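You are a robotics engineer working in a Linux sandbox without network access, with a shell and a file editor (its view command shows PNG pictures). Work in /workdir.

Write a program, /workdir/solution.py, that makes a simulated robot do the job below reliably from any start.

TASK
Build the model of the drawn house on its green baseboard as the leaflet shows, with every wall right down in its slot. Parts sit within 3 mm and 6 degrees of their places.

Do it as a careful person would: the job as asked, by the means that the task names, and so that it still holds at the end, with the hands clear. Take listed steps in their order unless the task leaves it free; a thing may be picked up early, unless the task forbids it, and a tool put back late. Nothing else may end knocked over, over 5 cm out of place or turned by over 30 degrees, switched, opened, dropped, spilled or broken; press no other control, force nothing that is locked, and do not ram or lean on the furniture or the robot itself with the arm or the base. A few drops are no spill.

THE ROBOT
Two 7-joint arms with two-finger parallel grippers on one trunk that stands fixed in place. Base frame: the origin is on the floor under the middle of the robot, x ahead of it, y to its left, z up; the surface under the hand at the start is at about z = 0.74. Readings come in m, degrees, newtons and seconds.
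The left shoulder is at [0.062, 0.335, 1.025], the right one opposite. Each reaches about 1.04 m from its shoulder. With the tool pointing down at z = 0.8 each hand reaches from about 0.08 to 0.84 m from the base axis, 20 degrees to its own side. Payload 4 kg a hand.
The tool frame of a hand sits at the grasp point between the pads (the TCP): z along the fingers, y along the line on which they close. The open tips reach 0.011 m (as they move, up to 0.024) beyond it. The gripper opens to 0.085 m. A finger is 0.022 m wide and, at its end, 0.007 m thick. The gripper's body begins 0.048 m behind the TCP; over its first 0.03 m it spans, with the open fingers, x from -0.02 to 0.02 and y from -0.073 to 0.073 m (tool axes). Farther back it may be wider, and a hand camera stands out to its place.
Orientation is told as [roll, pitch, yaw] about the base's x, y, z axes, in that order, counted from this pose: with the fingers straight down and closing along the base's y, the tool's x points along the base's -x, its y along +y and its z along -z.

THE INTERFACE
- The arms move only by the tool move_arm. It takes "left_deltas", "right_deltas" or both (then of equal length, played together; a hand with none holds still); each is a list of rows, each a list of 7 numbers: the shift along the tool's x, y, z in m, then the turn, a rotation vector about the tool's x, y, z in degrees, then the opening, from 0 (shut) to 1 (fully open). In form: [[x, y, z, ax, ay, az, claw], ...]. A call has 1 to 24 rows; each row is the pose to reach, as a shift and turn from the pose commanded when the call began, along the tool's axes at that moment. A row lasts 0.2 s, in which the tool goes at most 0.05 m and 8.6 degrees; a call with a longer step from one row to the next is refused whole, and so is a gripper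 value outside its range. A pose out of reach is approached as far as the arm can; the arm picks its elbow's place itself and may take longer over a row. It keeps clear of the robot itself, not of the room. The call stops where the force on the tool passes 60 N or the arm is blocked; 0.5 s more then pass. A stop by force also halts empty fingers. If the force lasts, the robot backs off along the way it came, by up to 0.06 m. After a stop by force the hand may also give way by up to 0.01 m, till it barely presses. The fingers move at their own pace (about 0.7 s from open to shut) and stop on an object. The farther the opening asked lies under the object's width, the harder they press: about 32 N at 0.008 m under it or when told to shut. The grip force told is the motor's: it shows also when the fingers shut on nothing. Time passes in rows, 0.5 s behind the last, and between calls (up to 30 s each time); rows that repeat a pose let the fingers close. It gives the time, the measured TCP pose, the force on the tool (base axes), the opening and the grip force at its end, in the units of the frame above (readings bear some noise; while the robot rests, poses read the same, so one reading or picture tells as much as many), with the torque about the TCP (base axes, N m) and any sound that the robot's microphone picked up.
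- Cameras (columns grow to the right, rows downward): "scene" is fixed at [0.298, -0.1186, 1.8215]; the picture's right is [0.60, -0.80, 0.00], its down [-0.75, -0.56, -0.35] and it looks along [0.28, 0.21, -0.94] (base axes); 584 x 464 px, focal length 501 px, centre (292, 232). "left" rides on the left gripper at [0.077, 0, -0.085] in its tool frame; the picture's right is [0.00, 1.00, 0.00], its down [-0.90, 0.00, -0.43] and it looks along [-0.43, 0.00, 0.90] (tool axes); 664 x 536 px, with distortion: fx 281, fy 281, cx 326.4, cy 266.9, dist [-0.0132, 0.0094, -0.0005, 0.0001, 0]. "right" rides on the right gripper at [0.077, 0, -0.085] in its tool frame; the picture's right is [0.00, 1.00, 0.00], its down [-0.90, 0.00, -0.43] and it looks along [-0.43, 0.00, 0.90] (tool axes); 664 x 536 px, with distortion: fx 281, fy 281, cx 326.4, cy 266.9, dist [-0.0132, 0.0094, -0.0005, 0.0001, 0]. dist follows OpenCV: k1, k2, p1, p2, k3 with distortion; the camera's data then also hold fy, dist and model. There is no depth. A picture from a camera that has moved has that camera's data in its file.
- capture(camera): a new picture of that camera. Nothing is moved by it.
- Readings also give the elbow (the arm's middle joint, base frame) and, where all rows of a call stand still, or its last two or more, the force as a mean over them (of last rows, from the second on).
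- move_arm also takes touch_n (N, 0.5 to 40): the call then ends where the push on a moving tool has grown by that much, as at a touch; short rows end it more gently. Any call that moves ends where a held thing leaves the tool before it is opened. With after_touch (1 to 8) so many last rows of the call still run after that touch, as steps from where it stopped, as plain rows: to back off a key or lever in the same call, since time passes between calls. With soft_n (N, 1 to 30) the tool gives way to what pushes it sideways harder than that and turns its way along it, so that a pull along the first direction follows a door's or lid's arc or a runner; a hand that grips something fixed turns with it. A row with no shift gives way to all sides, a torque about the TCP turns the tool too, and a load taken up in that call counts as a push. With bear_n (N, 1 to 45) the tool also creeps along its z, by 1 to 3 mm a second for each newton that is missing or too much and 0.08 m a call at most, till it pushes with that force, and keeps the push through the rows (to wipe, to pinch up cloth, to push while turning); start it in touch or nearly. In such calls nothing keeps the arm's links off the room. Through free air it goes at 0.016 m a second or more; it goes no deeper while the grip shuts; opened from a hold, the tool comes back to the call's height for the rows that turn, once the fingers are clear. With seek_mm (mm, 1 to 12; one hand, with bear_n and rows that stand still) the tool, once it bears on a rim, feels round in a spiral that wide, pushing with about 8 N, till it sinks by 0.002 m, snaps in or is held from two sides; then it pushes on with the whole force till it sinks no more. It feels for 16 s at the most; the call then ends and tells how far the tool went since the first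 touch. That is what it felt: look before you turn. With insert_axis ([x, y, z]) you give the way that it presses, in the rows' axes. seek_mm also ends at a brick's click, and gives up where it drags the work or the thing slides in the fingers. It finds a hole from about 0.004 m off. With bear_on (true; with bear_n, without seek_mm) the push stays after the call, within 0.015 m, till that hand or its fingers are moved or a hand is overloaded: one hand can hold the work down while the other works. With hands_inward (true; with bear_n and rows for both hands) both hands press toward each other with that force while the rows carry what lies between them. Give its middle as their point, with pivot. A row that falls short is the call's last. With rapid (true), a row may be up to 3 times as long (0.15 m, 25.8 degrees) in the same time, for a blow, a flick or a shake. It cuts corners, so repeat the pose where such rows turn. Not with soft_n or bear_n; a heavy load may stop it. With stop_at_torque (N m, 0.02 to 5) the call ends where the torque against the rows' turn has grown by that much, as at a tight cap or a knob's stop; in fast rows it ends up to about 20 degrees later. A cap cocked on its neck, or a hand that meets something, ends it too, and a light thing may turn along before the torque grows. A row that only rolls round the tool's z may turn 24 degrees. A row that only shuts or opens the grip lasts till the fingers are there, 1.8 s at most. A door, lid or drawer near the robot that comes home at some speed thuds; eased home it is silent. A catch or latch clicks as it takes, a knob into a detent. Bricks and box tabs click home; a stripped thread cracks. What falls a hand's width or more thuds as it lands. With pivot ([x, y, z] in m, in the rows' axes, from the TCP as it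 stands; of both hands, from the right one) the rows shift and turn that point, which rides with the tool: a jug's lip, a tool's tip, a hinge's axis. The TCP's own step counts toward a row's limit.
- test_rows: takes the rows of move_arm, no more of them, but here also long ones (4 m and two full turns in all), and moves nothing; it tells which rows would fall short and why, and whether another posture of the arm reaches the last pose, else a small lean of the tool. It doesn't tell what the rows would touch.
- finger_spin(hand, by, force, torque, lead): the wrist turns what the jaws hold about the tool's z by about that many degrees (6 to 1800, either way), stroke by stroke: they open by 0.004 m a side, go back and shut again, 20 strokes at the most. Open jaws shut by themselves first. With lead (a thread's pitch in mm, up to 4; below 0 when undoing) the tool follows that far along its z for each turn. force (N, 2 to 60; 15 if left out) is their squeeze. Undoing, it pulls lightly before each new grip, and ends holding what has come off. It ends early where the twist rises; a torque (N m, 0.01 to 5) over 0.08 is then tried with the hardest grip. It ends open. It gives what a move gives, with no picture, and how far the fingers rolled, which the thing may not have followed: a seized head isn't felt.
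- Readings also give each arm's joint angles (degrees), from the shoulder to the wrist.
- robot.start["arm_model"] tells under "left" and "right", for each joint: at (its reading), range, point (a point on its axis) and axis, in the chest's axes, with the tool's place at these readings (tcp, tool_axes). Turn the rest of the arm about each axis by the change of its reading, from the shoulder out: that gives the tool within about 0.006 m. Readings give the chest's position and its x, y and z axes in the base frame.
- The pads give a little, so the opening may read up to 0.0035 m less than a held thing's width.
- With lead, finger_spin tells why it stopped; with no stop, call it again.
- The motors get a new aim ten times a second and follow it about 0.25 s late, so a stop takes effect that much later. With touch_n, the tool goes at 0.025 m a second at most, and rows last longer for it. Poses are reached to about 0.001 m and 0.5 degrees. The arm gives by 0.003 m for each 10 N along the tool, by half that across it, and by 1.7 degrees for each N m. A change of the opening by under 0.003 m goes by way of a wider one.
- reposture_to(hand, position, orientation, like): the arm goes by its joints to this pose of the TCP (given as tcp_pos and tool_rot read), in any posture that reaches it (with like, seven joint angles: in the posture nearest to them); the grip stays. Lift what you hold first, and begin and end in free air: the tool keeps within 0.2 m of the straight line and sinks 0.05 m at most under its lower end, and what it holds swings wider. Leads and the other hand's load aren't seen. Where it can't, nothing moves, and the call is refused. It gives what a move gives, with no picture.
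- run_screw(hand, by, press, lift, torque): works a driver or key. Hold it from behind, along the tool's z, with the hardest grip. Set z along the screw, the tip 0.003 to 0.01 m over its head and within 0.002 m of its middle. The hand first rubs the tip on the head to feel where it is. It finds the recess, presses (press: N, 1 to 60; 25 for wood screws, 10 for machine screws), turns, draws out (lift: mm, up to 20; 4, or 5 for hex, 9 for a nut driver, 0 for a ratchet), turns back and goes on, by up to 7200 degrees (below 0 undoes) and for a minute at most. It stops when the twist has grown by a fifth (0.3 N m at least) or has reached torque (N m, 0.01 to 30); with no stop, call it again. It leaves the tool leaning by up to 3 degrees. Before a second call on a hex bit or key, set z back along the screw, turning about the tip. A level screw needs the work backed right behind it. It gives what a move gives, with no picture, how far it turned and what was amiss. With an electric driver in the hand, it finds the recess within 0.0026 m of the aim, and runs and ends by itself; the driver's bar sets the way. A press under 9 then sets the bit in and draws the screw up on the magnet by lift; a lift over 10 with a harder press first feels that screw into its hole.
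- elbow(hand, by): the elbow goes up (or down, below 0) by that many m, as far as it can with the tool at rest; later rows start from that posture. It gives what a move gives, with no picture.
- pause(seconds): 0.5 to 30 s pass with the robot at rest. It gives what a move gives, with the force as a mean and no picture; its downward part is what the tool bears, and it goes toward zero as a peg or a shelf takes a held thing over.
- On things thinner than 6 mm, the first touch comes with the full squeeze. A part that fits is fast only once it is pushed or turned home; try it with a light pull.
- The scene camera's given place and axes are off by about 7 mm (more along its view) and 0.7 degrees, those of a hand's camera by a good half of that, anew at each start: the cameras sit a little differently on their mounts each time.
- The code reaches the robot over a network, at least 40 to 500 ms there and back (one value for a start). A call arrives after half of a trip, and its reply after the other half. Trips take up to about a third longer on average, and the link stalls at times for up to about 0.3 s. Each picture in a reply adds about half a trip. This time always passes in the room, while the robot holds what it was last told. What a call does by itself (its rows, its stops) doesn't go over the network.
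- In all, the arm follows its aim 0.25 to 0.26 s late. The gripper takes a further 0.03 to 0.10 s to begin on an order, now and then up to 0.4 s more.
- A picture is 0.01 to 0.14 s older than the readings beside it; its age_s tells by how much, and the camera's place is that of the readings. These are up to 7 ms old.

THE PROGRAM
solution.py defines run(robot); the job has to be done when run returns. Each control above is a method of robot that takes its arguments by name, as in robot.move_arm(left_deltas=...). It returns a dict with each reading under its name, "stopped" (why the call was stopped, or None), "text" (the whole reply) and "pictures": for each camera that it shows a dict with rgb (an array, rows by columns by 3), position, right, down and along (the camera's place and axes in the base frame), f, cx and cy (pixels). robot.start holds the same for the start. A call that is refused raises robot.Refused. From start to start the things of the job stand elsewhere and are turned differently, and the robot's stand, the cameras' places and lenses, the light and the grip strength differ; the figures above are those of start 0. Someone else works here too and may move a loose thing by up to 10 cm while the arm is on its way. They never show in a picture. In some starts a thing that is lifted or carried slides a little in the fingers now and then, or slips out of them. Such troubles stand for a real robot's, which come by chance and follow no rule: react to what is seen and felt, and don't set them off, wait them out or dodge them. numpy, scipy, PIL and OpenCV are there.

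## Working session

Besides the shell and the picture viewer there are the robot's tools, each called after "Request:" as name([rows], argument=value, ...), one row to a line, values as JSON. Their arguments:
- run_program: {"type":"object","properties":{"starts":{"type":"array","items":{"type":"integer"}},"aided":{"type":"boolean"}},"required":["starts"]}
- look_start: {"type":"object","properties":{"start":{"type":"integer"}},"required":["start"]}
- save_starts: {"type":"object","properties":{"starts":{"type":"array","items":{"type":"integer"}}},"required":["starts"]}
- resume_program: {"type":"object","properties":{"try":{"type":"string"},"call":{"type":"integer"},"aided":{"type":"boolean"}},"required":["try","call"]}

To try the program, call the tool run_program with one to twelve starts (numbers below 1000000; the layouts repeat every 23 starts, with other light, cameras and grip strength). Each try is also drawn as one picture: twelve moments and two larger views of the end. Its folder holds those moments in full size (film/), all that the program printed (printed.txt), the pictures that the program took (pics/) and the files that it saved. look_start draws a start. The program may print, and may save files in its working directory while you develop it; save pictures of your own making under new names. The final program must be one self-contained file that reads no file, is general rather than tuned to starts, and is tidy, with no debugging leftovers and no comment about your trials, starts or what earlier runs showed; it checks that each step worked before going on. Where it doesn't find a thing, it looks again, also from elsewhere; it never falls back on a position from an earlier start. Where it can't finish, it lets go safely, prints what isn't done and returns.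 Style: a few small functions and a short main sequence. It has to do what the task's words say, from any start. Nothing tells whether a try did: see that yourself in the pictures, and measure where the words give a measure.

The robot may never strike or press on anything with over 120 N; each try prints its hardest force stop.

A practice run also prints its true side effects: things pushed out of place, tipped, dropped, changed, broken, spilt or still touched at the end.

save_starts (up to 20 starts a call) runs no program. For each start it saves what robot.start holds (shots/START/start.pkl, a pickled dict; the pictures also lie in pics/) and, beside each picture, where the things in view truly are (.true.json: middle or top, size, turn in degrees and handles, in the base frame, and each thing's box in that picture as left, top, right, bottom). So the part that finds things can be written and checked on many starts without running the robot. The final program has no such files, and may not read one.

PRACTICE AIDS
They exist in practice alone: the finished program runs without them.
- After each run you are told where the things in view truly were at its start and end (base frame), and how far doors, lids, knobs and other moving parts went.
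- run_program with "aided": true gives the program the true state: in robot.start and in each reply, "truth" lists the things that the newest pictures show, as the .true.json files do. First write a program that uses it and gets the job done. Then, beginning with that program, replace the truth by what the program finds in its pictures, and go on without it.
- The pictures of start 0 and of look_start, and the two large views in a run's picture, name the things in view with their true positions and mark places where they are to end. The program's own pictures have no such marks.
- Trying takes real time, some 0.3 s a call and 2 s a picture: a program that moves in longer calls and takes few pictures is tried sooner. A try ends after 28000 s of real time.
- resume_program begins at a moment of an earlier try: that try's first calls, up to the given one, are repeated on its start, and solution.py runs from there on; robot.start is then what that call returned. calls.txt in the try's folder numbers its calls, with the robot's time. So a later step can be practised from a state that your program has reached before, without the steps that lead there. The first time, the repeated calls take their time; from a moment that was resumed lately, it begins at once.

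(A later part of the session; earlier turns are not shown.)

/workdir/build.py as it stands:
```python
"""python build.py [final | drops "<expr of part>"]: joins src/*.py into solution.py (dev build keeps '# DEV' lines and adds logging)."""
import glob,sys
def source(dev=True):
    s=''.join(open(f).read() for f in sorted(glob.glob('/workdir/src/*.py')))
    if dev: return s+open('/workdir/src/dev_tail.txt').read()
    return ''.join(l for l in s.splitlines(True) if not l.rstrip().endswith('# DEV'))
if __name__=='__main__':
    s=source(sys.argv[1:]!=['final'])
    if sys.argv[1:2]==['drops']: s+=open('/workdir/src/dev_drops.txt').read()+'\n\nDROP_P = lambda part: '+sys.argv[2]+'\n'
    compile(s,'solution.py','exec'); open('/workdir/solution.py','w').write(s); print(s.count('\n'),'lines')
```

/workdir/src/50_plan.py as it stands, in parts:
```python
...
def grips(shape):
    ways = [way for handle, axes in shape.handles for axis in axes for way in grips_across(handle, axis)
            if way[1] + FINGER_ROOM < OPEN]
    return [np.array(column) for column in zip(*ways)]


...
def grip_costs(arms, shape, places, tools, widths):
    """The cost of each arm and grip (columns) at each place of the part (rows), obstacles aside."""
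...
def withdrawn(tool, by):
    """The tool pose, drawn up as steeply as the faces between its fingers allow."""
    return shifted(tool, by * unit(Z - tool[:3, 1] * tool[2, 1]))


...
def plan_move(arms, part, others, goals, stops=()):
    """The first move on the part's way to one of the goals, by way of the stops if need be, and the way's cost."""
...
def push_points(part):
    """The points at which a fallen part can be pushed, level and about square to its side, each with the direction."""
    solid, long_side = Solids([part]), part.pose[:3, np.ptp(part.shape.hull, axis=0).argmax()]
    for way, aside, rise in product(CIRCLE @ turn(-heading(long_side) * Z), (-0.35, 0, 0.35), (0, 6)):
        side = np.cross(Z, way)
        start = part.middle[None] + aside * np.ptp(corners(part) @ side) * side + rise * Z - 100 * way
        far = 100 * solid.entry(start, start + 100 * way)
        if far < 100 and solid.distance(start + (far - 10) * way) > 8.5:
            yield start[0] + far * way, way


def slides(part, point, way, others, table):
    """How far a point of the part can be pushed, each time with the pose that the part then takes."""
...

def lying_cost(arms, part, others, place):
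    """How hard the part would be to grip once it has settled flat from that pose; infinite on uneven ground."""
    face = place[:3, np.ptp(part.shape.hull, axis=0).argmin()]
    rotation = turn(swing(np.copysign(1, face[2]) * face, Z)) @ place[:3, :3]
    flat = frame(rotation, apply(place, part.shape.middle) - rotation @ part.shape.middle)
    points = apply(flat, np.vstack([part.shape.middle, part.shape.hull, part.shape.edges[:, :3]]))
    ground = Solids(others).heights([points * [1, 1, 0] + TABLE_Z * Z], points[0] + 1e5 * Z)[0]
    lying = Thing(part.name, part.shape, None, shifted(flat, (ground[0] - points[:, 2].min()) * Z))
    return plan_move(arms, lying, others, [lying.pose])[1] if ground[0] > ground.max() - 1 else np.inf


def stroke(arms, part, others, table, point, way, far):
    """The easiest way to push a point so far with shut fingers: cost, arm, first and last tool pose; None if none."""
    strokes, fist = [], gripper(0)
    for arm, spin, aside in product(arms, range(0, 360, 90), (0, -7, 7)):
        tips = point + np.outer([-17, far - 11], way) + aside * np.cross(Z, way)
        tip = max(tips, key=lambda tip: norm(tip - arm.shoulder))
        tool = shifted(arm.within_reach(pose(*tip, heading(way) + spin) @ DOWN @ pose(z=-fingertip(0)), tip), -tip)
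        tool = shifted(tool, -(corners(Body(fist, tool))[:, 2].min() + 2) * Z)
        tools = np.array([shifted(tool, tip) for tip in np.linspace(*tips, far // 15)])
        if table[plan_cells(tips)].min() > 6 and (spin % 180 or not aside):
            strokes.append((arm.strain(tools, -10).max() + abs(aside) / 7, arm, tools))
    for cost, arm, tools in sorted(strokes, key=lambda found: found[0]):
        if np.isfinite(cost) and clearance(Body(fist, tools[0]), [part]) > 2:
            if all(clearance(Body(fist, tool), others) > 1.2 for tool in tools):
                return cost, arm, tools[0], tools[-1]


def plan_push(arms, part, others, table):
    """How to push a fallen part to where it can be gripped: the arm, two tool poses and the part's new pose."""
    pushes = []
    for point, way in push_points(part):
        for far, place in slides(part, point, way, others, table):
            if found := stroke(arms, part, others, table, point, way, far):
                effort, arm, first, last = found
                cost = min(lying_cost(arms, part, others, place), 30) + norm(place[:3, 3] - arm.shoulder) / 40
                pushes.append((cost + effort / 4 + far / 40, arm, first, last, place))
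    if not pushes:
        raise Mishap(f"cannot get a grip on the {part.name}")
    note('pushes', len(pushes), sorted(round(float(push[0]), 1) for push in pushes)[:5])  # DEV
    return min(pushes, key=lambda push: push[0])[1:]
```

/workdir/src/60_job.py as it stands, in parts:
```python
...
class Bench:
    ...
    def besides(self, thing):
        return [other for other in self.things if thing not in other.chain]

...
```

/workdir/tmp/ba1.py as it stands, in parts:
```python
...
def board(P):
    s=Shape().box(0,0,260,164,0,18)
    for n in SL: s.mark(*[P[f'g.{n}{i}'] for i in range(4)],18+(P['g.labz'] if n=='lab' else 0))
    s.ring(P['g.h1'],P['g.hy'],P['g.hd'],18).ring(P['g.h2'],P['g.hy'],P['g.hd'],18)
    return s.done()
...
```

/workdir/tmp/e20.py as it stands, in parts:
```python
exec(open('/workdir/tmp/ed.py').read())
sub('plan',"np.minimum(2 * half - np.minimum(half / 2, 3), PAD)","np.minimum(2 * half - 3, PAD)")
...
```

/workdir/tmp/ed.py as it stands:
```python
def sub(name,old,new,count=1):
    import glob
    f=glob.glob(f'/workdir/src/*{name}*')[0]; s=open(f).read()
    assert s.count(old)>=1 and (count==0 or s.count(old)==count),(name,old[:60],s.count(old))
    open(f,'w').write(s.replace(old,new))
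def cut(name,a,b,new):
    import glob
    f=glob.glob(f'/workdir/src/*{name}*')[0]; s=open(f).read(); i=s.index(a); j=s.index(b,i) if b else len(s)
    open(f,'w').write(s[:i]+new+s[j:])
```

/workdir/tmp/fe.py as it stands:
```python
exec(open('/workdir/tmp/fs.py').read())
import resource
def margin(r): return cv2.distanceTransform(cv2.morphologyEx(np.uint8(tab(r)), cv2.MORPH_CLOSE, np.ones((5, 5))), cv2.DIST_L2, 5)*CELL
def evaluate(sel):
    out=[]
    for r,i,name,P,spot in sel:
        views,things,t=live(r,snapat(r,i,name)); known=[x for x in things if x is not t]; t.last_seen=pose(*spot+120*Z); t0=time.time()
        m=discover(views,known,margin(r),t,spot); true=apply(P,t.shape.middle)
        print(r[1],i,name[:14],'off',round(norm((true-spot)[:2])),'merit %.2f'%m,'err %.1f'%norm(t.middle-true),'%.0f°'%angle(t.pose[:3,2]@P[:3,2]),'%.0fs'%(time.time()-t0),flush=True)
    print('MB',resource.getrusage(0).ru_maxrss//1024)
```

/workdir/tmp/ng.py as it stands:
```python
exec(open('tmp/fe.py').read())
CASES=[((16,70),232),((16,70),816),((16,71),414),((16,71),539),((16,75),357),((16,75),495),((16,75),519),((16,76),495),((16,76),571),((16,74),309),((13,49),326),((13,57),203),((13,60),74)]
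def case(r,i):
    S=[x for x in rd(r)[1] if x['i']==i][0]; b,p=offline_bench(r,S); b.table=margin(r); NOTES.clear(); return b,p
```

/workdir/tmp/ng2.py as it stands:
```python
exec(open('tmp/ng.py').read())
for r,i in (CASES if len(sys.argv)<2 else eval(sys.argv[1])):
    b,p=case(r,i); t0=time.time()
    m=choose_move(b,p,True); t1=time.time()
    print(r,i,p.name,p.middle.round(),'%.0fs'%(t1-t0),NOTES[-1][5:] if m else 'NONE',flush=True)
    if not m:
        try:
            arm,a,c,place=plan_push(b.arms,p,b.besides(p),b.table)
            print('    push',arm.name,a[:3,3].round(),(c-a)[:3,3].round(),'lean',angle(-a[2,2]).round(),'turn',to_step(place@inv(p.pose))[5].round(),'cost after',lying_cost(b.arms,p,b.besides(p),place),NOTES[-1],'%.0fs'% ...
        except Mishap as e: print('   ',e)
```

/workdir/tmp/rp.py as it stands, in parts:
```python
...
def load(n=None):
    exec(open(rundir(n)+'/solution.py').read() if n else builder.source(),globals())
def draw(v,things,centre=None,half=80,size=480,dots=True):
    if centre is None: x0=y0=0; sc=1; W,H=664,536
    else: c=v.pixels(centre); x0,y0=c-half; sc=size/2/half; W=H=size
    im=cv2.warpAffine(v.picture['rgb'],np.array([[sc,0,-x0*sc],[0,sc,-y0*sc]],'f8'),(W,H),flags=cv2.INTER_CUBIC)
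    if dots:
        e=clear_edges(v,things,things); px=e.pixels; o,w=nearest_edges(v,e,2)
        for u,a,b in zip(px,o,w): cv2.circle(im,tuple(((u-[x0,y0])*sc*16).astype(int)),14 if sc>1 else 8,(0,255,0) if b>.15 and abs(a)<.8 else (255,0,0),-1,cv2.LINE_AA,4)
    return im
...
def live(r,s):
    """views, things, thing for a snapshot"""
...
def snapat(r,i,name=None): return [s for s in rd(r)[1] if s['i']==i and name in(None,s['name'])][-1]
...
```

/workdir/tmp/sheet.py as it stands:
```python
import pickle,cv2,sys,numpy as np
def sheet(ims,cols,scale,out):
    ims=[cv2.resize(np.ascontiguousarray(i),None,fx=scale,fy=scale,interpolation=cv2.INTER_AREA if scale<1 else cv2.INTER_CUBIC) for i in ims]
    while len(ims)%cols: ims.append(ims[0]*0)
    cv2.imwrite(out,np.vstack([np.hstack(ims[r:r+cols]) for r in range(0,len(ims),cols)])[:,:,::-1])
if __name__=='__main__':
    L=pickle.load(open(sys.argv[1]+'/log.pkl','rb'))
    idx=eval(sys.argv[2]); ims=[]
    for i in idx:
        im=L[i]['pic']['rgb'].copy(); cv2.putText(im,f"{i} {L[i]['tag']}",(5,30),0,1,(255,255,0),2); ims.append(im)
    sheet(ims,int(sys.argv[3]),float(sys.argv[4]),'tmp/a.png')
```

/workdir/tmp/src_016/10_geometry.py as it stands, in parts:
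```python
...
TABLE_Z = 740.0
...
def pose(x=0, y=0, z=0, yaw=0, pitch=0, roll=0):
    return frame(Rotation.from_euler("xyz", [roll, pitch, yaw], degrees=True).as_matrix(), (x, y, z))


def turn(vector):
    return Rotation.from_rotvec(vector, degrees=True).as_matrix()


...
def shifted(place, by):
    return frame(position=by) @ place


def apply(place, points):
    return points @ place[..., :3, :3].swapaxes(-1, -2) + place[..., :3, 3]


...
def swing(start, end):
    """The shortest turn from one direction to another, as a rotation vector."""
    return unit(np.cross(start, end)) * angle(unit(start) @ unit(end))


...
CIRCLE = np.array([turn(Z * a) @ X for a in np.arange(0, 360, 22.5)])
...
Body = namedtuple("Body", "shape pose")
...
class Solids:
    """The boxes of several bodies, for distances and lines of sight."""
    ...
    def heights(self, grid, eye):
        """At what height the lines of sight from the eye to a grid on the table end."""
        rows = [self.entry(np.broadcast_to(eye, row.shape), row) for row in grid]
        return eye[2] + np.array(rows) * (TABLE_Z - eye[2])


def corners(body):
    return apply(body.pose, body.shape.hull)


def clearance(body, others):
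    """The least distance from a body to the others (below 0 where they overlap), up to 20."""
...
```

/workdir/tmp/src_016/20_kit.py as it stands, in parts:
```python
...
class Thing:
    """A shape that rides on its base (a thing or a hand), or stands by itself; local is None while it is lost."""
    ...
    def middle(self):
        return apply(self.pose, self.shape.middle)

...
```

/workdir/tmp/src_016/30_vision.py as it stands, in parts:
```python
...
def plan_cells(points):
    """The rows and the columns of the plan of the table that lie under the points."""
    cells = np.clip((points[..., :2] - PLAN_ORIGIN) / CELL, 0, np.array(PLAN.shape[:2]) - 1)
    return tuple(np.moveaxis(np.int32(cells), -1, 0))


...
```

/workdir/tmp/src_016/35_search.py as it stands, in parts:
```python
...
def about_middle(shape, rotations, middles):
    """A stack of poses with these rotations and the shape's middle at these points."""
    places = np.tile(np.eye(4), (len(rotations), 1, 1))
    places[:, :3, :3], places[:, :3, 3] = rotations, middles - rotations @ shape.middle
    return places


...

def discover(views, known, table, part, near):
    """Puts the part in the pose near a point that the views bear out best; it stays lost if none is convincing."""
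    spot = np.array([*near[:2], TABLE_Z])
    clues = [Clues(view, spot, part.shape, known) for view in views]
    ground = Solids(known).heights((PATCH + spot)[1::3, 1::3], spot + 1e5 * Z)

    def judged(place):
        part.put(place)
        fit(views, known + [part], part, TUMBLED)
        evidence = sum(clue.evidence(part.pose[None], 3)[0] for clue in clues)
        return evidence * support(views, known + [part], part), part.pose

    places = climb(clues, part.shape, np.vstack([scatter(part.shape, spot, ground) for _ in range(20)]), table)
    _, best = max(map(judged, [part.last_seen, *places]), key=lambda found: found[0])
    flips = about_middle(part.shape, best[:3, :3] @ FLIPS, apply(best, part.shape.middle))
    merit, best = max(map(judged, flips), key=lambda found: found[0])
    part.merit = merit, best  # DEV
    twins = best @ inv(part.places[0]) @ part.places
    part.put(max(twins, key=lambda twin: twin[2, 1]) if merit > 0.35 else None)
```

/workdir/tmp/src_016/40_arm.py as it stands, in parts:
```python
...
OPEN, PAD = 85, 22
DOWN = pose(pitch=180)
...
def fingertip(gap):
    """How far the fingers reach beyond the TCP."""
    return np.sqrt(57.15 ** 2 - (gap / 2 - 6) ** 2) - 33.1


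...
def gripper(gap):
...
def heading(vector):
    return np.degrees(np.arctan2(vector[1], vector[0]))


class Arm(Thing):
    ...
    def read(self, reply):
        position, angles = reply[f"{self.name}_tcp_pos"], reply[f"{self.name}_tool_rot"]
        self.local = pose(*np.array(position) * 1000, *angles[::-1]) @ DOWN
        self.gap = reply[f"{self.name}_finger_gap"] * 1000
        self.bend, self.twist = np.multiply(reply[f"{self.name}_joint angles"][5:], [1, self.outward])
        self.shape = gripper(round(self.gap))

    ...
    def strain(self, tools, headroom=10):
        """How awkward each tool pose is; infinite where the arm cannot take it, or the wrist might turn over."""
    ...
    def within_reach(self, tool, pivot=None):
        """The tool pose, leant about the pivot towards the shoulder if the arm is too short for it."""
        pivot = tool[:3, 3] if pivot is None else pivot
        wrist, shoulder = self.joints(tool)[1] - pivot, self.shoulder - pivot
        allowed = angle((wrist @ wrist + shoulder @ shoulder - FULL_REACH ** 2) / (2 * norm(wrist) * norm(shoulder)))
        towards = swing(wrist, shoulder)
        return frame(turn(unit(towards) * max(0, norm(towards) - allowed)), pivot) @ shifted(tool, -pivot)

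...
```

```bash
cd /workdir && sed -i "1i exec(open('/workdir/tmp/rp.py').read()); load()" tmp/ng2.py && python tmp/ng2.py
```

```text
(16, 70) 232 long plain wall [679. 218. 757.] 3s NONE
    cannot get a grip on the long plain wall
(16, 70) 816 long upper wall [798. 107. 744.] 3s NONE
    push left [824.  45. 769.] [-7. 35.  0.] lean 16.0 turn 9.0 cost after inf   -1 pushes 9 [51.30 51.40 51.60 51.70 51.70] 2s
(16, 71) 414 long boarded wall [623. 312. 758.] 5s NONE
    push left [664. 299. 780.] [-34.  12.   0.] lean 0.0 turn 0.0 cost after 4.333332411023379   -1 pushes 124 [19.40 19.50 19.70 19.70 19.70] 13s
(16, 71) 539 long boarded wall [534. 342. 758.] 3s plan long boarded wall left w 55 final False cost 22.23 lean 45.00 [684.00 -99.07 792.00 69.28 -69.28 69.28]
(16, 75) 357 left column [614. -28. 766.] 7s plan left column right w 15 final False cost 11.68 lean 8.11 [532.05 68.19 747.50 80.93 -46.72 -46.72]
(16, 75) 495 left column [629. 146. 748.] 6s NONE
    push left [676. 146. 769.] [-83.  23.   0.] lean 0.0 turn 46.0 cost after 2.1073768741853547   -1 pushes 3 [18.90 21.00 46.10] 1s
(16, 75) 519 left column [594. 145. 748.] 6s NONE
    push left [642. 145. 769.] [-35.   9.   0.] lean 0.0 turn 9.0 cost after 0.17630084395371437   -1 pushes 6 [15.60 15.70 16.20 17.60 18.40] 1s
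(16, 76) 495 long upper wall [877. 174. 744.] 1s NONE
    push left [890. 109. 769.] [-4. 86.  0.] lean 25.0 turn 32.0 cost after 3.2735229340699528   -1 pushes 20 [27.00 28.40 29.80 37.30 52.80] 1s
(16, 76) 571 long upper wall [834. 246. 744.] 1s NONE
    push left [868. 285. 768.] [-36.  -2.   0.] lean 15.0 turn 21.0 cost after 5.058133116134799   -1 pushes 26 [26.60 27.20 28.40 29.20 29.80] 2s
(16, 74) 309 left column [857.  72. 748.] 2s plan left column left w 15 final False cost 11.77 lean 29.12 [540.00 12.39 747.50 90.00 0.00 0.00]
(13, 49) 326 wing back wall [713. 173. 755.] 2s NONE
    push left [656. 224. 783.] [36. -3.  0.] lean 0.0 turn -15.0 cost after 8.405540067763019   -1 pushes 9 [26.90 27.60 27.60 30.10 47.90] 1s
(13, 57) 203 long plain wall [ 733. -146.  754.] 1s plan long plain wall right w 61 final False cost 22.28 lean 52.85 [452.15 -388.54 792.00 46.72 80.93 -46.72]
(13, 60) 74 staircase [ 767. -163.  748.] 1s NONE
    push right [ 795. -132.  777.] [-39. -41.   0.] lean 6.0 turn 0.0 cost after 0.8101437686134423   -1 pushes 39 [21.50 21.50 21.70 21.70 22.30] 2s
```

```bash
cd /workdir && cat > tmp/ng3.py <<'EOF'
exec(open('/workdir/tmp/rp.py').read()); load()
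exec(open('tmp/ng.py').read())
ims=[]
for r,i in [((16,71),414),((16,70),232),((16,70),816),((13,60),74),((13,49),326),((16,75),495)]:
    b,p=case(r,i); others=b.besides(p); tools,widths=grips(p.shape)
    c=grip_costs(b.arms,p.shape,p.pose[None],tools,widths).reshape(2,-1).min(0); idx=np.flatnonzero(np.isfinite(c))
    rooms=[]
    for k in idx:
        shut,ajar=(Body(gripper(min(g,OPEN)),p.pose@tools[k]) for g in (widths[k],widths[k]+14))
        rooms.append((round(min(corners(shut)[:,2].min()-740,*(clearance(h,others) for h in (shut,ajar,Body(ajar.shape,withdrawn(ajar.pose,25))))),1),round(clearance(ajar,[p]),1),widths[k],round(c[k],1)))
    print(r,i,'up',p.pose[2,:3].round(3),'clear',round(clearance(p,others),1),'low',corners(p)[:,2].min().round(1),len(idx),np.array(sorted(rooms)[::-1][:4]).tolist(), sum(x[0]>=1 for x in rooms))
    views,things,t=live(r,snapat(r,i,p.name)); ims+=[draw(v,things,t.middle,110,400,dots=False) for v in (views[0],views[2])]
sheet(ims,4,1,'/workdir/tmp/a.png')
EOF
python tmp/ng3.py
```

```text
(16, 71) 414 up [-0.    1.    0.07] clear -1.9 low 752.0 174 [[0.8, 7.0, 55.0, 7.4], [0.8, 7.0, 55.0, 6.4], [0.8, 7.0, 55.0, 5.4], [0.8, 7.0, 55.0, 5.2]] 0
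(16, 70) 232 up [-0.1   0.97 -0.23] clear 0.4 low 740.9 88 [[-0.5, 7.0, 61.0, 2.8], [-1.9, 7.0, 61.0, 3.8], [-2.1, 7.0, 61.0, 3.0], [-2.4, 7.0, 61.0, 5.5]] 0
(16, 70) 816 up [-0.01  1.    0.05] clear 16.4 low 738.3 78 [[-4.8, 7.0, 55.0, 3.4], [-4.8, 7.0, 55.0, 3.2], [-6.4, 7.0, 55.0, 2.8], [-6.4, 7.0, 55.0, 2.7]] 0
(13, 60) 74 up [-0.01 -1.    0.01] clear 1.7 low 739.5 24 [[-0.6, 7.0, 40.0, 3.8], [-0.6, 7.0, 40.0, 3.7], [-0.9, 7.0, 40.0, 2.6], [-0.9, 7.0, 40.0, 2.5]] 0
(13, 49) 326 up [-0.    0.92 -0.38] clear 0.3 low 740.4 70 [[0.5, 7.0, 61.0, 7.4], [0.5, 7.0, 61.0, 7.2], [0.5, 7.0, 61.0, 7.0], [0.5, 7.0, 61.0, 6.9]] 0
(16, 75) 495 up [-0.1   0.99 -0.01] clear 1.9 low 739.8 110 [[-3.2, 8.3, 15.0, 1.5], [-3.2, 8.3, 15.0, 1.2], [-3.5, 8.3, 15.0, 1.7], [-3.5, 8.3, 15.0, 0.9]] 0
```

View /workdir/tmp/a.png

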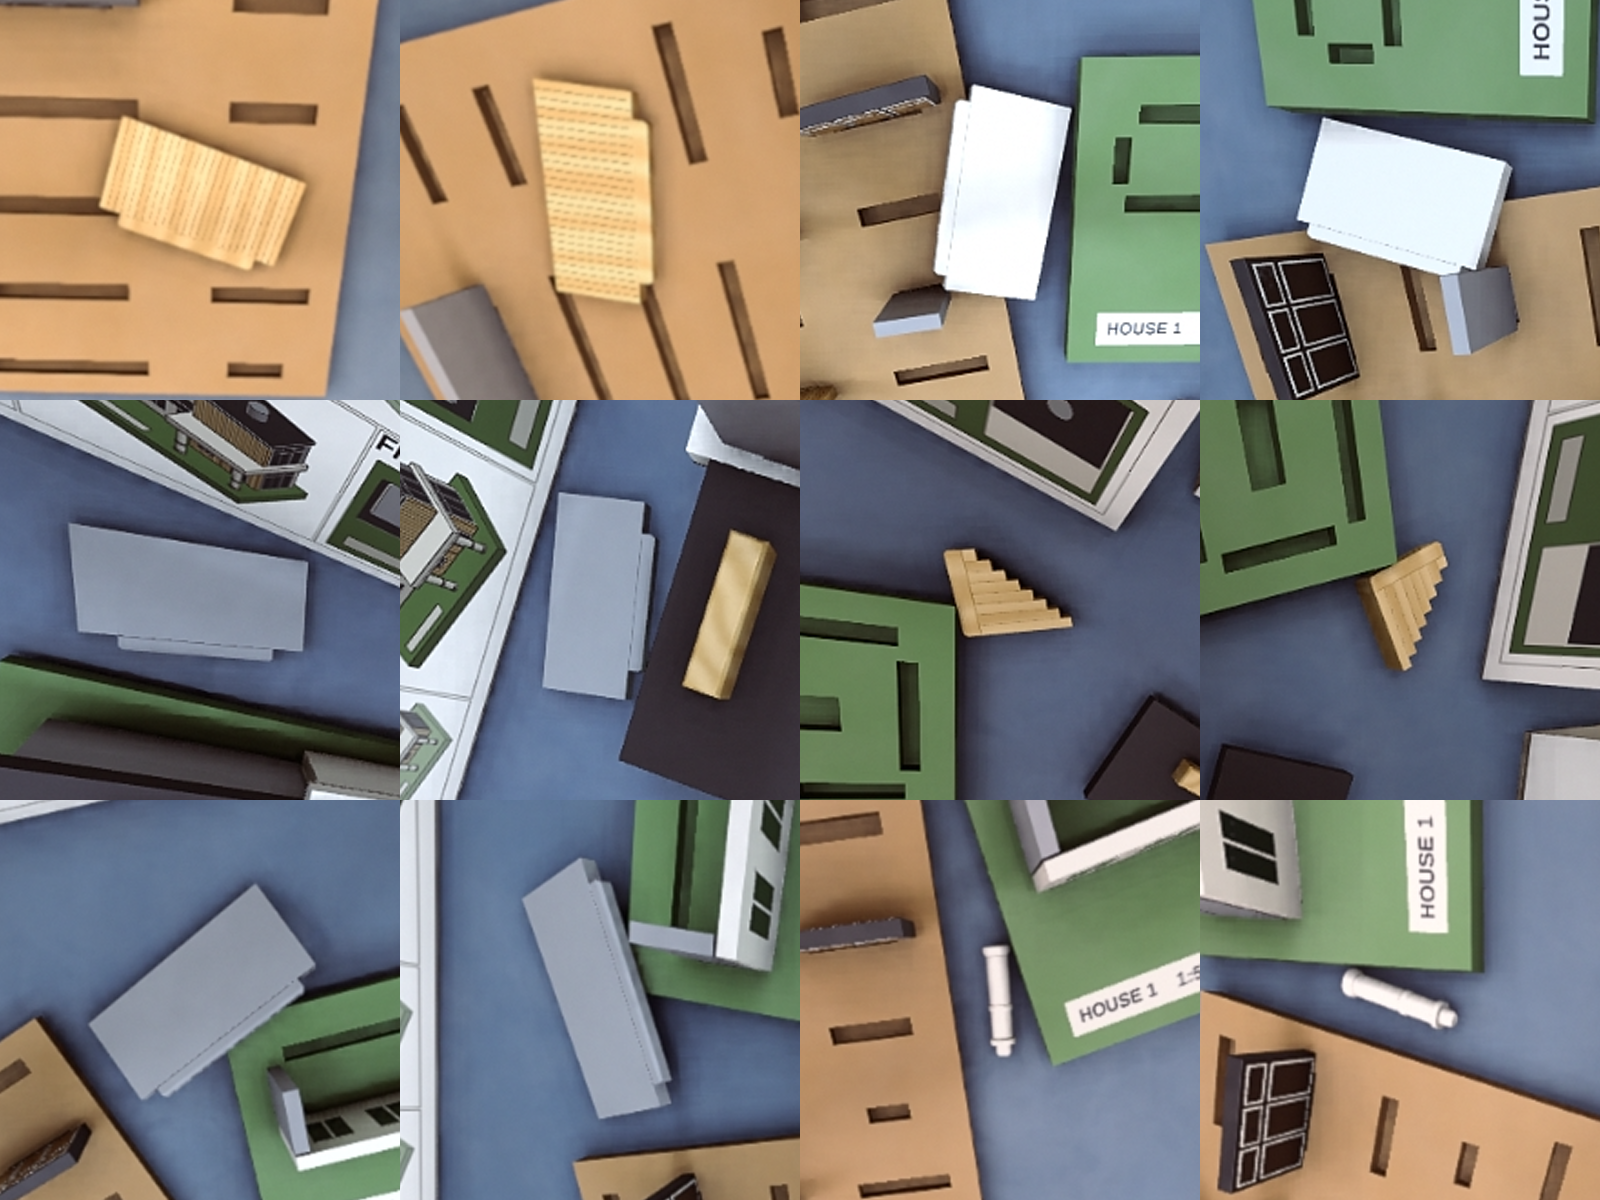

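```bash
cd /workdir && cat > tmp/e21.py <<'EOF'
exec(open('/workdir/tmp/ed.py').read())
cut('plan',"def lying_cost(","def stroke(",'''def lying_cost(arms, part, others, place):
    """How hard the part would be to grip once it has settled flat from that pose."""
    lying = Thing(part.name, part.shape, None, laid_flat(part.shape, place, others))
    return plan_move(arms, lying, others, [lying.pose])[1] if lying.known else np.inf


''')
sub('search',"def discover(",'''def laid_flat(shape, place, others):
    """The nearest pose in which the shape lies flat on what is under it; None on uneven ground."""
    face = place[:3, np.ptp(shape.hull, axis=0).argmin()]
    rotation = turn(swing(np.copysign(1, face[2]) * face, Z)) @ place[:3, :3]
    flat = about_middle(shape, rotation[None], apply(place, shape.middle))[0]
    points = apply(flat, np.vstack([shape.middle, shape.hull, shape.edges[:, :3]]))
    ground = Solids(others).heights([points * [1, 1, 0] + TABLE_Z * Z], points[0] + 1e5 * Z)[0]
    return shifted(flat, (ground[0] - points[:, 2].min()) * Z) if ground[0] > ground.max() - 1 else None


def discover(''')
sub('search',"""    twins = best @""","""    flat = laid_flat(part.shape, best, known)
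    if flat is not None and norm(apply(flat - best, part.shape.hull), axis=1).max() < 3.5:
        best = flat
    twins = best @""")
sub('plan','''    solid, long_side = Solids([part]), part.pose[:3, np.ptp(part.shape.hull, axis=0).argmax()]
    for way, aside, rise in product(CIRCLE @ turn(-heading(long_side) * Z), (-0.35, 0, 0.35), (0, 6)):
        side = np.cross(Z, way)
''','''    solid = Solids([part])
    for yaw, aside, rise in product(range(0, 360, 8), (-0.35, 0, 0.35), (0, 6)):
        way, side, _ = turn(yaw * Z).T
''')
EOF
python tmp/e21.py && sed -i 's/b.table=margin(r); NOTES.clear(); return b,p/b.table=margin(r); NOTES.clear()\n    f=laid_flat(p.shape,p.pose,b.besides(p))\n    if f is not None and norm(apply(f-p.pose,p.shape.hull),axis=1).max()<3.5: p.put(f)\n    return b,p/' tmp/ng.py && python tmp/ng2.py
```

```text
(16, 70) 232 long plain wall [679. 218. 757.] 3s NONE
    push left [609. 218. 784.] [36.  0.  0.] lean 0.0 turn 0.0 cost after inf   -1 pushes 9 [48.50 48.50 49.40 49.50 50.90] 0s
(16, 70) 816 long upper wall [798. 107. 744.] 3s NONE
    push left [790. 177. 767.] [  6. -35.   0.] lean 6.0 turn -0.0 cost after 17.108286709382906   -1 pushes 19 [39.30 51.30 51.60 51.70 51.70] 8s
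(16, 71) 414 long boarded wall [623. 312. 758.] 2s plan long boarded wall left w 55 final False cost 19.59 lean 45.00 [601.05 -34.46 792.00 -110.40 29.58 110.40]
(16, 71) 539 long boarded wall [534. 342. 758.] 2s plan long boarded wall left w 55 final False cost 19.59 lean 45.00 [601.05 -34.46 792.00 -110.40 29.58 110.40]
(16, 75) 357 left column [614. -28. 766.] 7s plan left column right w 15 final False cost 11.68 lean 8.11 [532.05 68.19 747.50 80.93 -46.72 -46.72]
(16, 75) 495 left column [629. 146. 748.] 6s NONE
    cannot get a grip on the left column
(16, 75) 519 left column [594. 145. 748.] 5s NONE
    push left [639. 149. 769.] [-36.   3.   0.] lean 0.0 turn 0.0 cost after 0.09191229868384809   -1 pushes 7 [15.50 15.60 15.70 15.90 45.90] 1s
(16, 76) 495 long upper wall [877. 174. 744.] 1s NONE
    push left [895. 109. 769.] [-9. 86.  0.] lean 26.0 turn 32.0 cost after 3.2735144312351316   -1 pushes 62 [26.90 27.10 27.30 27.40 27.60] 3s
(16, 76) 571 long upper wall [834. 246. 744.] 1s NONE
    push left [866. 302. 768.] [-34. -12.   0.] lean 15.0 turn 18.0 cost after 4.784681199593031   -1 pushes 56 [26.40 26.60 26.60 26.90 27.20] 5s
(16, 74) 309 left column [857.  72. 748.] 2s plan left column left w 15 final False cost 11.77 lean 29.12 [540.00 12.39 747.50 90.00 0.00 0.00]
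(13, 49) 326 wing back wall [713. 173. 755.] 2s NONE
    push left [679. 243. 783.] [ 38. -77.   0.] lean 0.0 turn -0.0 cost after 2.7148946319979945   -1 pushes 22 [23.40 26.90 27.60 30.10 31.30] 2s
(13, 57) 203 long plain wall [ 733. -146.  754.] 1s plan long plain wall right w 61 final False cost 22.28 lean 52.85 [452.15 -388.54 792.00 46.72 80.93 -46.72]
(13, 60) 74 staircase [ 767. -163.  748.] 1s NONE
    push right [ 796. -133.  777.] [-40. -39.   0.] lean 6.0 turn -0.0 cost after 0.810854122661735   -1 pushes 90 [21.50 21.50 21.60 21.60 21.60] 5s
```

```bash
cd /workdir && cat > tmp/ng4.py <<'EOF'
exec(open('/workdir/tmp/rp.py').read()); load()
exec(open('tmp/ng.py').read())
for r,i,h0 in [((16,70),816,90),((16,75),495,170)]:
    b,p=case(r,i); others=b.besides(p); print(r,i,p.middle.round(),'table at corners',b.table[plan_cells(corners(p))].min(),'board yaw',heading(b.board.pose[:3,0]))
    for point,way in push_points(p):
        if abs((heading(way)-h0+180)%360-180)>22: continue
        sl=list(slides(p,point,way,others,b.table))
        res=[bool(stroke(b.arms,p,others,b.table,point,way,far)) for far,_ in sl]
        free=[bool(stroke(b.arms,p,[b.stands[2]],b.table,point,way,far)) for far,_ in sl]
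        print('  ',round(heading(way)),(point-p.middle).round(),[f for f,_ in sl],res,free)
EOF
python tmp/ng4.py | sed 's/True/T/g; s/False/F/g'
```

```text
(16, 70) 816 [798. 107. 744.] table at corners 13.181399 board yaw -89.90486387804229
   72 [ 18. -49.   0.] [30] [F] [T]
   80 [ 21. -49.   0.] [30] [F] [T]
   80 [-10. -55.   0.] [30, 50] [F, F] [T, T]
   88 [ 24. -48.   0.] [30] [T] [T]
   88 [ -2. -53.   0.] [30, 50, 80] [F, F, F] [T, T, T]
   96 [ 27. -48.   0.] [30] [T] [T]
   96 [  5. -52.   0.] [30, 50, 80] [F, F, F] [T, T, T]
   104 [ 33. -46.   0.] [] [] []
   104 [ 13. -51.   0.] [30, 50, 80] [T, F, F] [T, T, T]
   104 [ -8. -55.   0.] [30, 50] [F, F] [T, T]
   112 [ 20. -49.   0.] [30] [F] [T]
   112 [ -5. -54.   0.] [30, 50, 80] [F, F, F] [T, T, T]
(16, 75) 495 [629. 146. 748.] table at corners 162.0 board yaw -90.14332699000464
   152 [28. -5.  0.] [30, 50, 80] [F, F, F] [T, T, T]
   160 [29. -3.  0.] [30, 50, 80, 120] [F, F, F, F] [T, T, T, T]
   160 [ 27. -10.   0.] [30, 50, 80, 120, 160] [F, F, F, F, F] [T, T, T, T, T]
   168 [28. -6.  0.] [30, 50, 80, 120, 160] [F, F, F, F, F] [T, T, T, T, T]
   168 [ 26. -12.   0.] [30, 50] [F, F] [T, T]
   176 [ 27. -11.   0.] [30] [F] [T]
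   -176 [27. -9.  0.] [30, 50] [F, F] [T, T]
   -168 [27. -8.  0.] [] [] []
```

```bash
cd /workdir && cat > tmp/e22.py <<'EOF'
exec(open('/workdir/tmp/ed.py').read())
cut('plan',"    for arm, spin, aside in product(arms, range(0, 360, 90)","    for cost, arm, tools in sorted(strokes",'''    for arm, spin, lean, aside in product(arms, range(0, 360, 90), (0, -15, 15), (0, -7, 7)):
        tips = point + np.outer([-17, far - 11], way) + aside * np.cross(Z, way)
        tip = max(tips, key=lambda tip: norm(tip - arm.shoulder))
        tool = pose(*tip, heading(way), 0, lean) @ pose(z=fingertip(0), yaw=spin) @ DOWN
        tool = shifted(arm.within_reach(tool, tip), -tip)
        tool = shifted(tool, -(corners(Body(fist, tool))[:, 2].min() + 2) * Z)
        tools = np.array([shifted(tool, tip) for tip in np.linspace(*tips, far // 15 + 1)])
        if table[plan_cells(tips)].min() > 6 and (spin % 180 or not aside):
            strokes.append((arm.strain(tools, -10).max() + abs(aside) / 7, arm, tools))
''')
EOF
python tmp/e22.py && python tmp/ng2.py "[CASES[i] for i in (0,1,5,7,10,12)]"; grep -n "move_arm" runs/013_start60/calls.txt | sed -n '28,45p' | cut -c1-90; awk '$1>=50 && $1<=76' runs/013_start60/notes.txt | cut -c1-150
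```

```text
(16, 70) 232 long plain wall [679. 218. 757.] 3s NONE
    push left [609. 223. 785.] [ 28. -23.   0.] lean 15.0 turn 16.0 cost after inf   -1 pushes 9 [48.10 48.50 48.50 48.50 48.50] 1s
(16, 70) 816 long upper wall [798. 107. 744.] 3s NONE
    push left [790. 177. 767.] [  6. -35.   0.] lean 6.0 turn -0.0 cost after 17.108286709382906   -1 pushes 26 [39.30 51.00 51.10 51.30 51.30] 13s
(16, 75) 495 left column [629. 146. 748.] 6s NONE
    push right [670. 144. 770.] [-162.   35.    0.] lean 12.0 turn 0.0 cost after 2.604579818714986   -1 pushes 6 [25.50 26.00 26.70 33.30 47.50] 3s
(16, 76) 495 long upper wall [877. 174. 744.] 1s NONE
    push left [895. 109. 769.] [-9. 86.  0.] lean 26.0 turn 32.0 cost after 3.2735144312351316   -1 pushes 66 [26.90 27.10 27.30 27.30 27.60] 5s
(13, 49) 326 wing back wall [713. 173. 755.] 2s NONE
    push left [679. 243. 783.] [ 38. -77.   0.] lean 0.0 turn -0.0 cost after 2.7148946319979945   -1 pushes 22 [23.40 26.90 27.50 27.60 30.10] 3s
(13, 60) 74 staircase [ 767. -163.  748.] 1s NONE
    push right [ 786. -118.  772.] [-28. -48.   0.] lean 15.0 turn 0.0 cost after 0.8068099434439215   -1 pushes 92 [20.80 20.80 20.90 20.90 20.90] 12s
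51:51 142.8 s move_arm
52:52 148.4 s move_arm
53:53 150.4 s move_arm
54:54 151.4 s move_arm
55:55 153.1 s move_arm
56:56 154.7 s move_arm
57:57 156.7 s move_arm
58:58 158.1 s move_arm
59:59 160.3 s move_arm
61:61 162.5 s move_arm
63:63 166.0 s move_arm
65:65 171.0 s move_arm
67:67 180.7 s move_arm
69:69 183.5 s move_arm
71:71 187.3 s move_arm
73:73 191.9 s move_arm
75:75 223.5 s move_arm
76:76 225.0 s move_arm
  53 MISHAP DEV DROP 23/34
  66 fallen staircase 0.73 [767.45 -162.45 747.71] [26.30 -0.95 7.71] up [-0.01 -1.00 0.02]
  74 fallen staircase 0.77 [767.29 -162.54 747.92] [-0.16 -0.09 7.92] up [-0.01 -1.00 0.01]
  74 MISHAP no grip takes the staircase to its place
  76 MISHAP no grip takes the staircase to its place
```

```bash
cd /workdir && cat > tmp/e23.py <<'EOF'
exec(open('/workdir/tmp/ed.py').read())
cut('plan',"def lying_cost(","def stroke(",'''def lying_cost(arms, part, others, place):
    """How hard the part would be to grip once it has settled from that pose; more so if it would not lie flat."""
    flat = laid_flat(part.shape, place, others)
    lying = Thing(part.name, part.shape, None, place if flat is None else flat)
    return min(plan_move(arms, lying, others, [lying.pose])[1] + 12 * (flat is None), 30)


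''')
sub('plan',"min(lying_cost(arms, part, others, place), 30) +","lying_cost(arms, part, others, place) +")
sub('plan',"cost + effort / 4 + far / 40","cost + effort / 2 + far / 40")
EOF
python tmp/e23.py && python tmp/ng2.py "[CASES[i] for i in (0,12)]"; python tmp/res.py 13 60 74
```

```text
(16, 70) 232 long plain wall [679. 218. 757.] 3s NONE
    push left [611. 228. 784.] [ 85. -12.   0.] lean 0.0 turn 0.0 cost after 17.513244866207717   -1 pushes 9 [38.40 48.20 48.50 48.50 48.60] 4s
(13, 60) 74 staircase [ 767. -163.  748.] 1s NONE
    push right [ 786. -118.  772.] [-28. -48.   0.] lean 15.0 turn 0.0 cost after 0.8068099434439215   -1 pushes 92 [20.90 20.90 21.00 21.00 21.20] 12s
```

Request:
resume_program(try="013_start60", call=73, aided=true)

```text
start 60: the program ran to its end; ended at 446 s after 102 calls; force stops 0; side effects: none; picture: runs/017_start60/film.png
truly, at the start (base frame, m): model baseboard middle [0.654, -0.031, 0.749], turned -80.0 degrees; arched door wall middle [0.655, 0.212, 0.777], turned -98.0 degrees; arched window wall middle [0.507, 0.232, 0.777], turned -98.0 degrees; tall glazed wall middle [0.556, 0.225, 0.777], turned -98.0 degrees; short plain wall middle [0.755, 0.198, 0.777], turned -98.0 degrees; long plain wall middle [0.623, 0.339, 0.777], turned -98.0 degrees; wing end wall middle [0.606, 0.219, 0.777], turned -98.0 degrees; wing back wall middle [0.672, 0.333, 0.777], turned -98.0 degrees; wing window wall middle [0.524, 0.353, 0.777], turned -98.0 degrees; short upper wall middle [0.771, 0.319, 0.774], turned -98.0 degrees; long upper wall middle [0.722, 0.326, 0.774], turned -98.0 degrees; low glazed wall middle [0.705, 0.205, 0.774], turned -98.0 degrees; long boarded wall middle [0.573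, 0.346, 0.774], turned -98.0 degrees; porch column middle [0.514, 0.087, 0.777], turned -96.0 degrees; porch column middle [0.509, 0.037, 0.777], turned -96.0 degrees; model staircase middle [0.776, -0.227, 0.766], turned 71.0 degrees
truly, at the end (base frame, m): model baseboard middle [0.654, -0.031, 0.749], turned -80.0 degrees; arched door wall middle [0.655, 0.212, 0.777], turned -98.0 degrees; arched window wall middle [0.507, 0.232, 0.777], turned -98.0 degrees; tall glazed wall middle [0.556, 0.225, 0.777], turned -98.0 degrees; short plain wall middle [0.755, 0.198, 0.777], turned -98.0 degrees; long plain wall middle [0.623, 0.339, 0.777], turned -98.0 degrees; wing end wall middle [0.606, 0.219, 0.777], turned -98.0 degrees; wing back wall middle [0.672, 0.333, 0.777], turned -98.0 degrees; wing window wall middle [0.524, 0.353, 0.777], turned -98.0 degrees; short upper wall middle [0.771, 0.319, 0.774], turned -98.0 degrees; long upper wall middle [0.722, 0.326, 0.774], turned -98.0 degrees; low glazed wall middle [0.705, 0.205, 0.774], turned -98.0 degrees; long boarded wall middle [0.573, 0.346, 0.774], turned -98.0 degrees; porch column middle [0.514, 0.087, 0.777], turned -96.0 degrees; porch column middle [0.509, 0.037, 0.777], turned -96.0 degrees; model staircase middle [0.688, -0.088, 0.776], turned -80.0 degrees
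Not in place: tall glazed wall, short plain wall, arched door wall, arched window wall, long plain wall, wing end wall, wing window wall, wing back wall, left column, right column, wing deck, porch deck, low glazed wall, short upper wall, long boarded wall, long upper wall, wing storey, wing roof, main roof
calls 103 pics 37 cpu 75
```

```bash
cd /workdir && grep -v relocate runs/017_start60/notes.txt | cut -c1-200; python tmp/res.py 16 70 232
```

```text
   8 fallen staircase 1.04 [766.65 -162.47 748.00] [-0.64 0.07 8.00] up [0.00 -1.00 0.00]
  16 fallen staircase 0.95 [767.18 -162.67 748.00] [0.53 -0.20 8.00] up [0.00 -1.00 -0.00]
  16 pushes 93 [20.90 20.90 21.00 21.00 21.20]
  16 drag staircase right [785.61 -118.46 771.77 168.77 -45.22 22.22] [757.61 -166.96 771.77 168.77 -45.22 22.22]
  21 push end [0.57 0.42 -0.81 -0.05 -0.50 0.19] expected [742.18 -205.97 748.00] -156.18
  31 fallen staircase 0.81 [746.95 -203.92 748.00] [-15.23 -32.58 8.00] up [0.00 -1.00 -0.00]
  39 fallen staircase 1.02 [746.74 -203.87 748.00] [-0.21 0.05 8.00] up [0.00 -1.00 0.00]
  39 plan staircase right w 40 final False cost 15.56 lean 0.00 [489.28 -150.17 748.00 -52.38 90.73 -90.73]
  44 at grip [-0.77 0.44 -0.19 0.20 -0.40 -0.15] 40.20
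  50 measure staircase 0.94 [-0.54 -93.95 1.12 -0.03 0.56 -0.36] slip [0.07 -0.38 0.97 -0.14 0.27 -0.15] gap 40.20
  53 measure staircase 0.94 [-0.15 -6.49 0.00 -0.14 0.18 -0.34] slip [-0.08 0.05 -0.03 -0.10 0.13 -0.02] gap 40.20
  54 down [-0.26 -0.51 -0.76 -0.15 -0.31 0.33]
  59 placed staircase [0.06 0.00 -0.50 0.00 -0.44 0.00]
  59 plan staircase right w 40 final False cost 10.56 lean 45.00 [751.38 -200.00 740.00 0.00 0.00 0.00]
  64 at grip [0.16 -0.22 -1.50 -0.17 0.20 0.23] 40.00
  71 measure staircase 0.93 [0.33 0.89 90.66 -0.34 -0.52 -0.18] slip [0.19 0.50 -0.91 -0.28 -0.38 0.12] gap 40.00
  74 measure staircase 0.90 [-0.71 1.66 7.76 -0.17 0.05 0.09] slip [-0.00 -0.10 -0.37 -0.23 -0.02 -0.22] gap 40.00
  75 down [0.35 -1.10 0.23 -0.01 -0.05 0.15]
  80 placed staircase [0.07 -1.46 0.00 0.00 0.00 0.83]
  80 plan staircase right w 16 final True cost 0.42 lean 7.50 [689.40 -88.29 750.00 0.00 0.00 -79.72]
  85 at grip [0.43 0.13 -0.50 -0.10 -0.00 0.03] 16.00
  91 measure staircase 0.83 [0.35 0.35 81.81 -0.28 0.03 0.23] slip [0.01 -0.48 0.39 -0.27 0.14 0.38] gap 16.00
  94 measure staircase 0.82 [0.17 1.57 15.73 0.24 0.14 0.23] slip [-0.00 0.04 -0.10 0.02 0.09 0.03] gap 16.00
  95 down [-0.29 -1.46 0.73 -0.25 0.13 -0.19]
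 100 placed staircase [-0.34 -0.00 -0.03 0.09 -0.01 -0.28]
```

Request:
resume_program(try="016_start70", call=231, aided=true)

```text
start 70: the program ran to its end; ended at 965 s after 251 calls; force stops 0; side effects: none; picture: runs/018_start70/film.png
truly, at the start (base frame, m): model baseboard middle [0.665, 0.05, 0.749], turned -90.0 degrees; arched door wall middle [0.674, 0.275, 0.777], turned -79.0 degrees; arched window wall middle [0.526, 0.246, 0.777], turned -79.0 degrees; tall glazed wall middle [0.576, 0.256, 0.777], turned -79.0 degrees; short plain wall middle [0.772, 0.294, 0.777], turned -79.0 degrees; long plain wall middle [0.601, 0.385, 0.777], turned -79.0 degrees; wing end wall middle [0.625, 0.265, 0.777], turned -79.0 degrees; wing back wall middle [0.65, 0.395, 0.777], turned -79.0 degrees; wing window wall middle [0.503, 0.366, 0.777], turned -79.0 degrees; short upper wall middle [0.748, 0.414, 0.774], turned -79.0 degrees; long upper wall middle [0.699, 0.404, 0.774], turned -79.0 degrees; low glazed wall middle [0.723, 0.285, 0.774], turned -79.0 degrees; long boarded wall middle [0.552, 0.375, 0.774], turned -79.0 degrees; porch column middle [0.526, 0.083, 0.777], turned -105.0 degrees; porch column middle [0.513, 0.035, 0.777], turned -105.0 degrees; model staircase middle [0.518, -0.046, 0.766], turned 53.0 degrees
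truly, at the end (base frame, m): model baseboard middle [0.665, 0.046, 0.749], turned -90.0 degrees; wing back wall middle [0.721, 0.096, 0.781], turned -90.0 degrees; short upper wall middle [0.748, 0.414, 0.774], turned -79.0 degrees; long upper wall middle [0.699, 0.404, 0.774], turned -79.0 degrees; low glazed wall middle [0.69, -0.065, 0.844], turned 0.0 degrees; long boarded wall middle [0.552, 0.375, 0.774], turned -79.0 degrees; porch column middle [0.609, 0.026, 0.781], turned -90.0 degrees; porch column middle [0.608, -0.058, 0.781], turned -113.0 degrees; porch deck middle [0.667, -0.017, 0.826], turned -90.0 degrees; wing canopy middle [0.689, 0.103, 0.823], turned -90.0 degrees; wing upper storey middle [0.484, -0.343, 0.76], turned 112.0 degrees; skylight roof middle [0.596, -0.359, 0.753], turned -110.0 degrees; water tank roof middle [0.753, -0.382, 0.755], turned 175.0 degrees; slotted wall holder middle [0.635, 0.339, 0.747], turned -79.0 degrees
Not in place: short upper wall, long boarded wall, long upper wall, wing storey, wing roof, main roof
calls 252 pics 89 cpu 66
```

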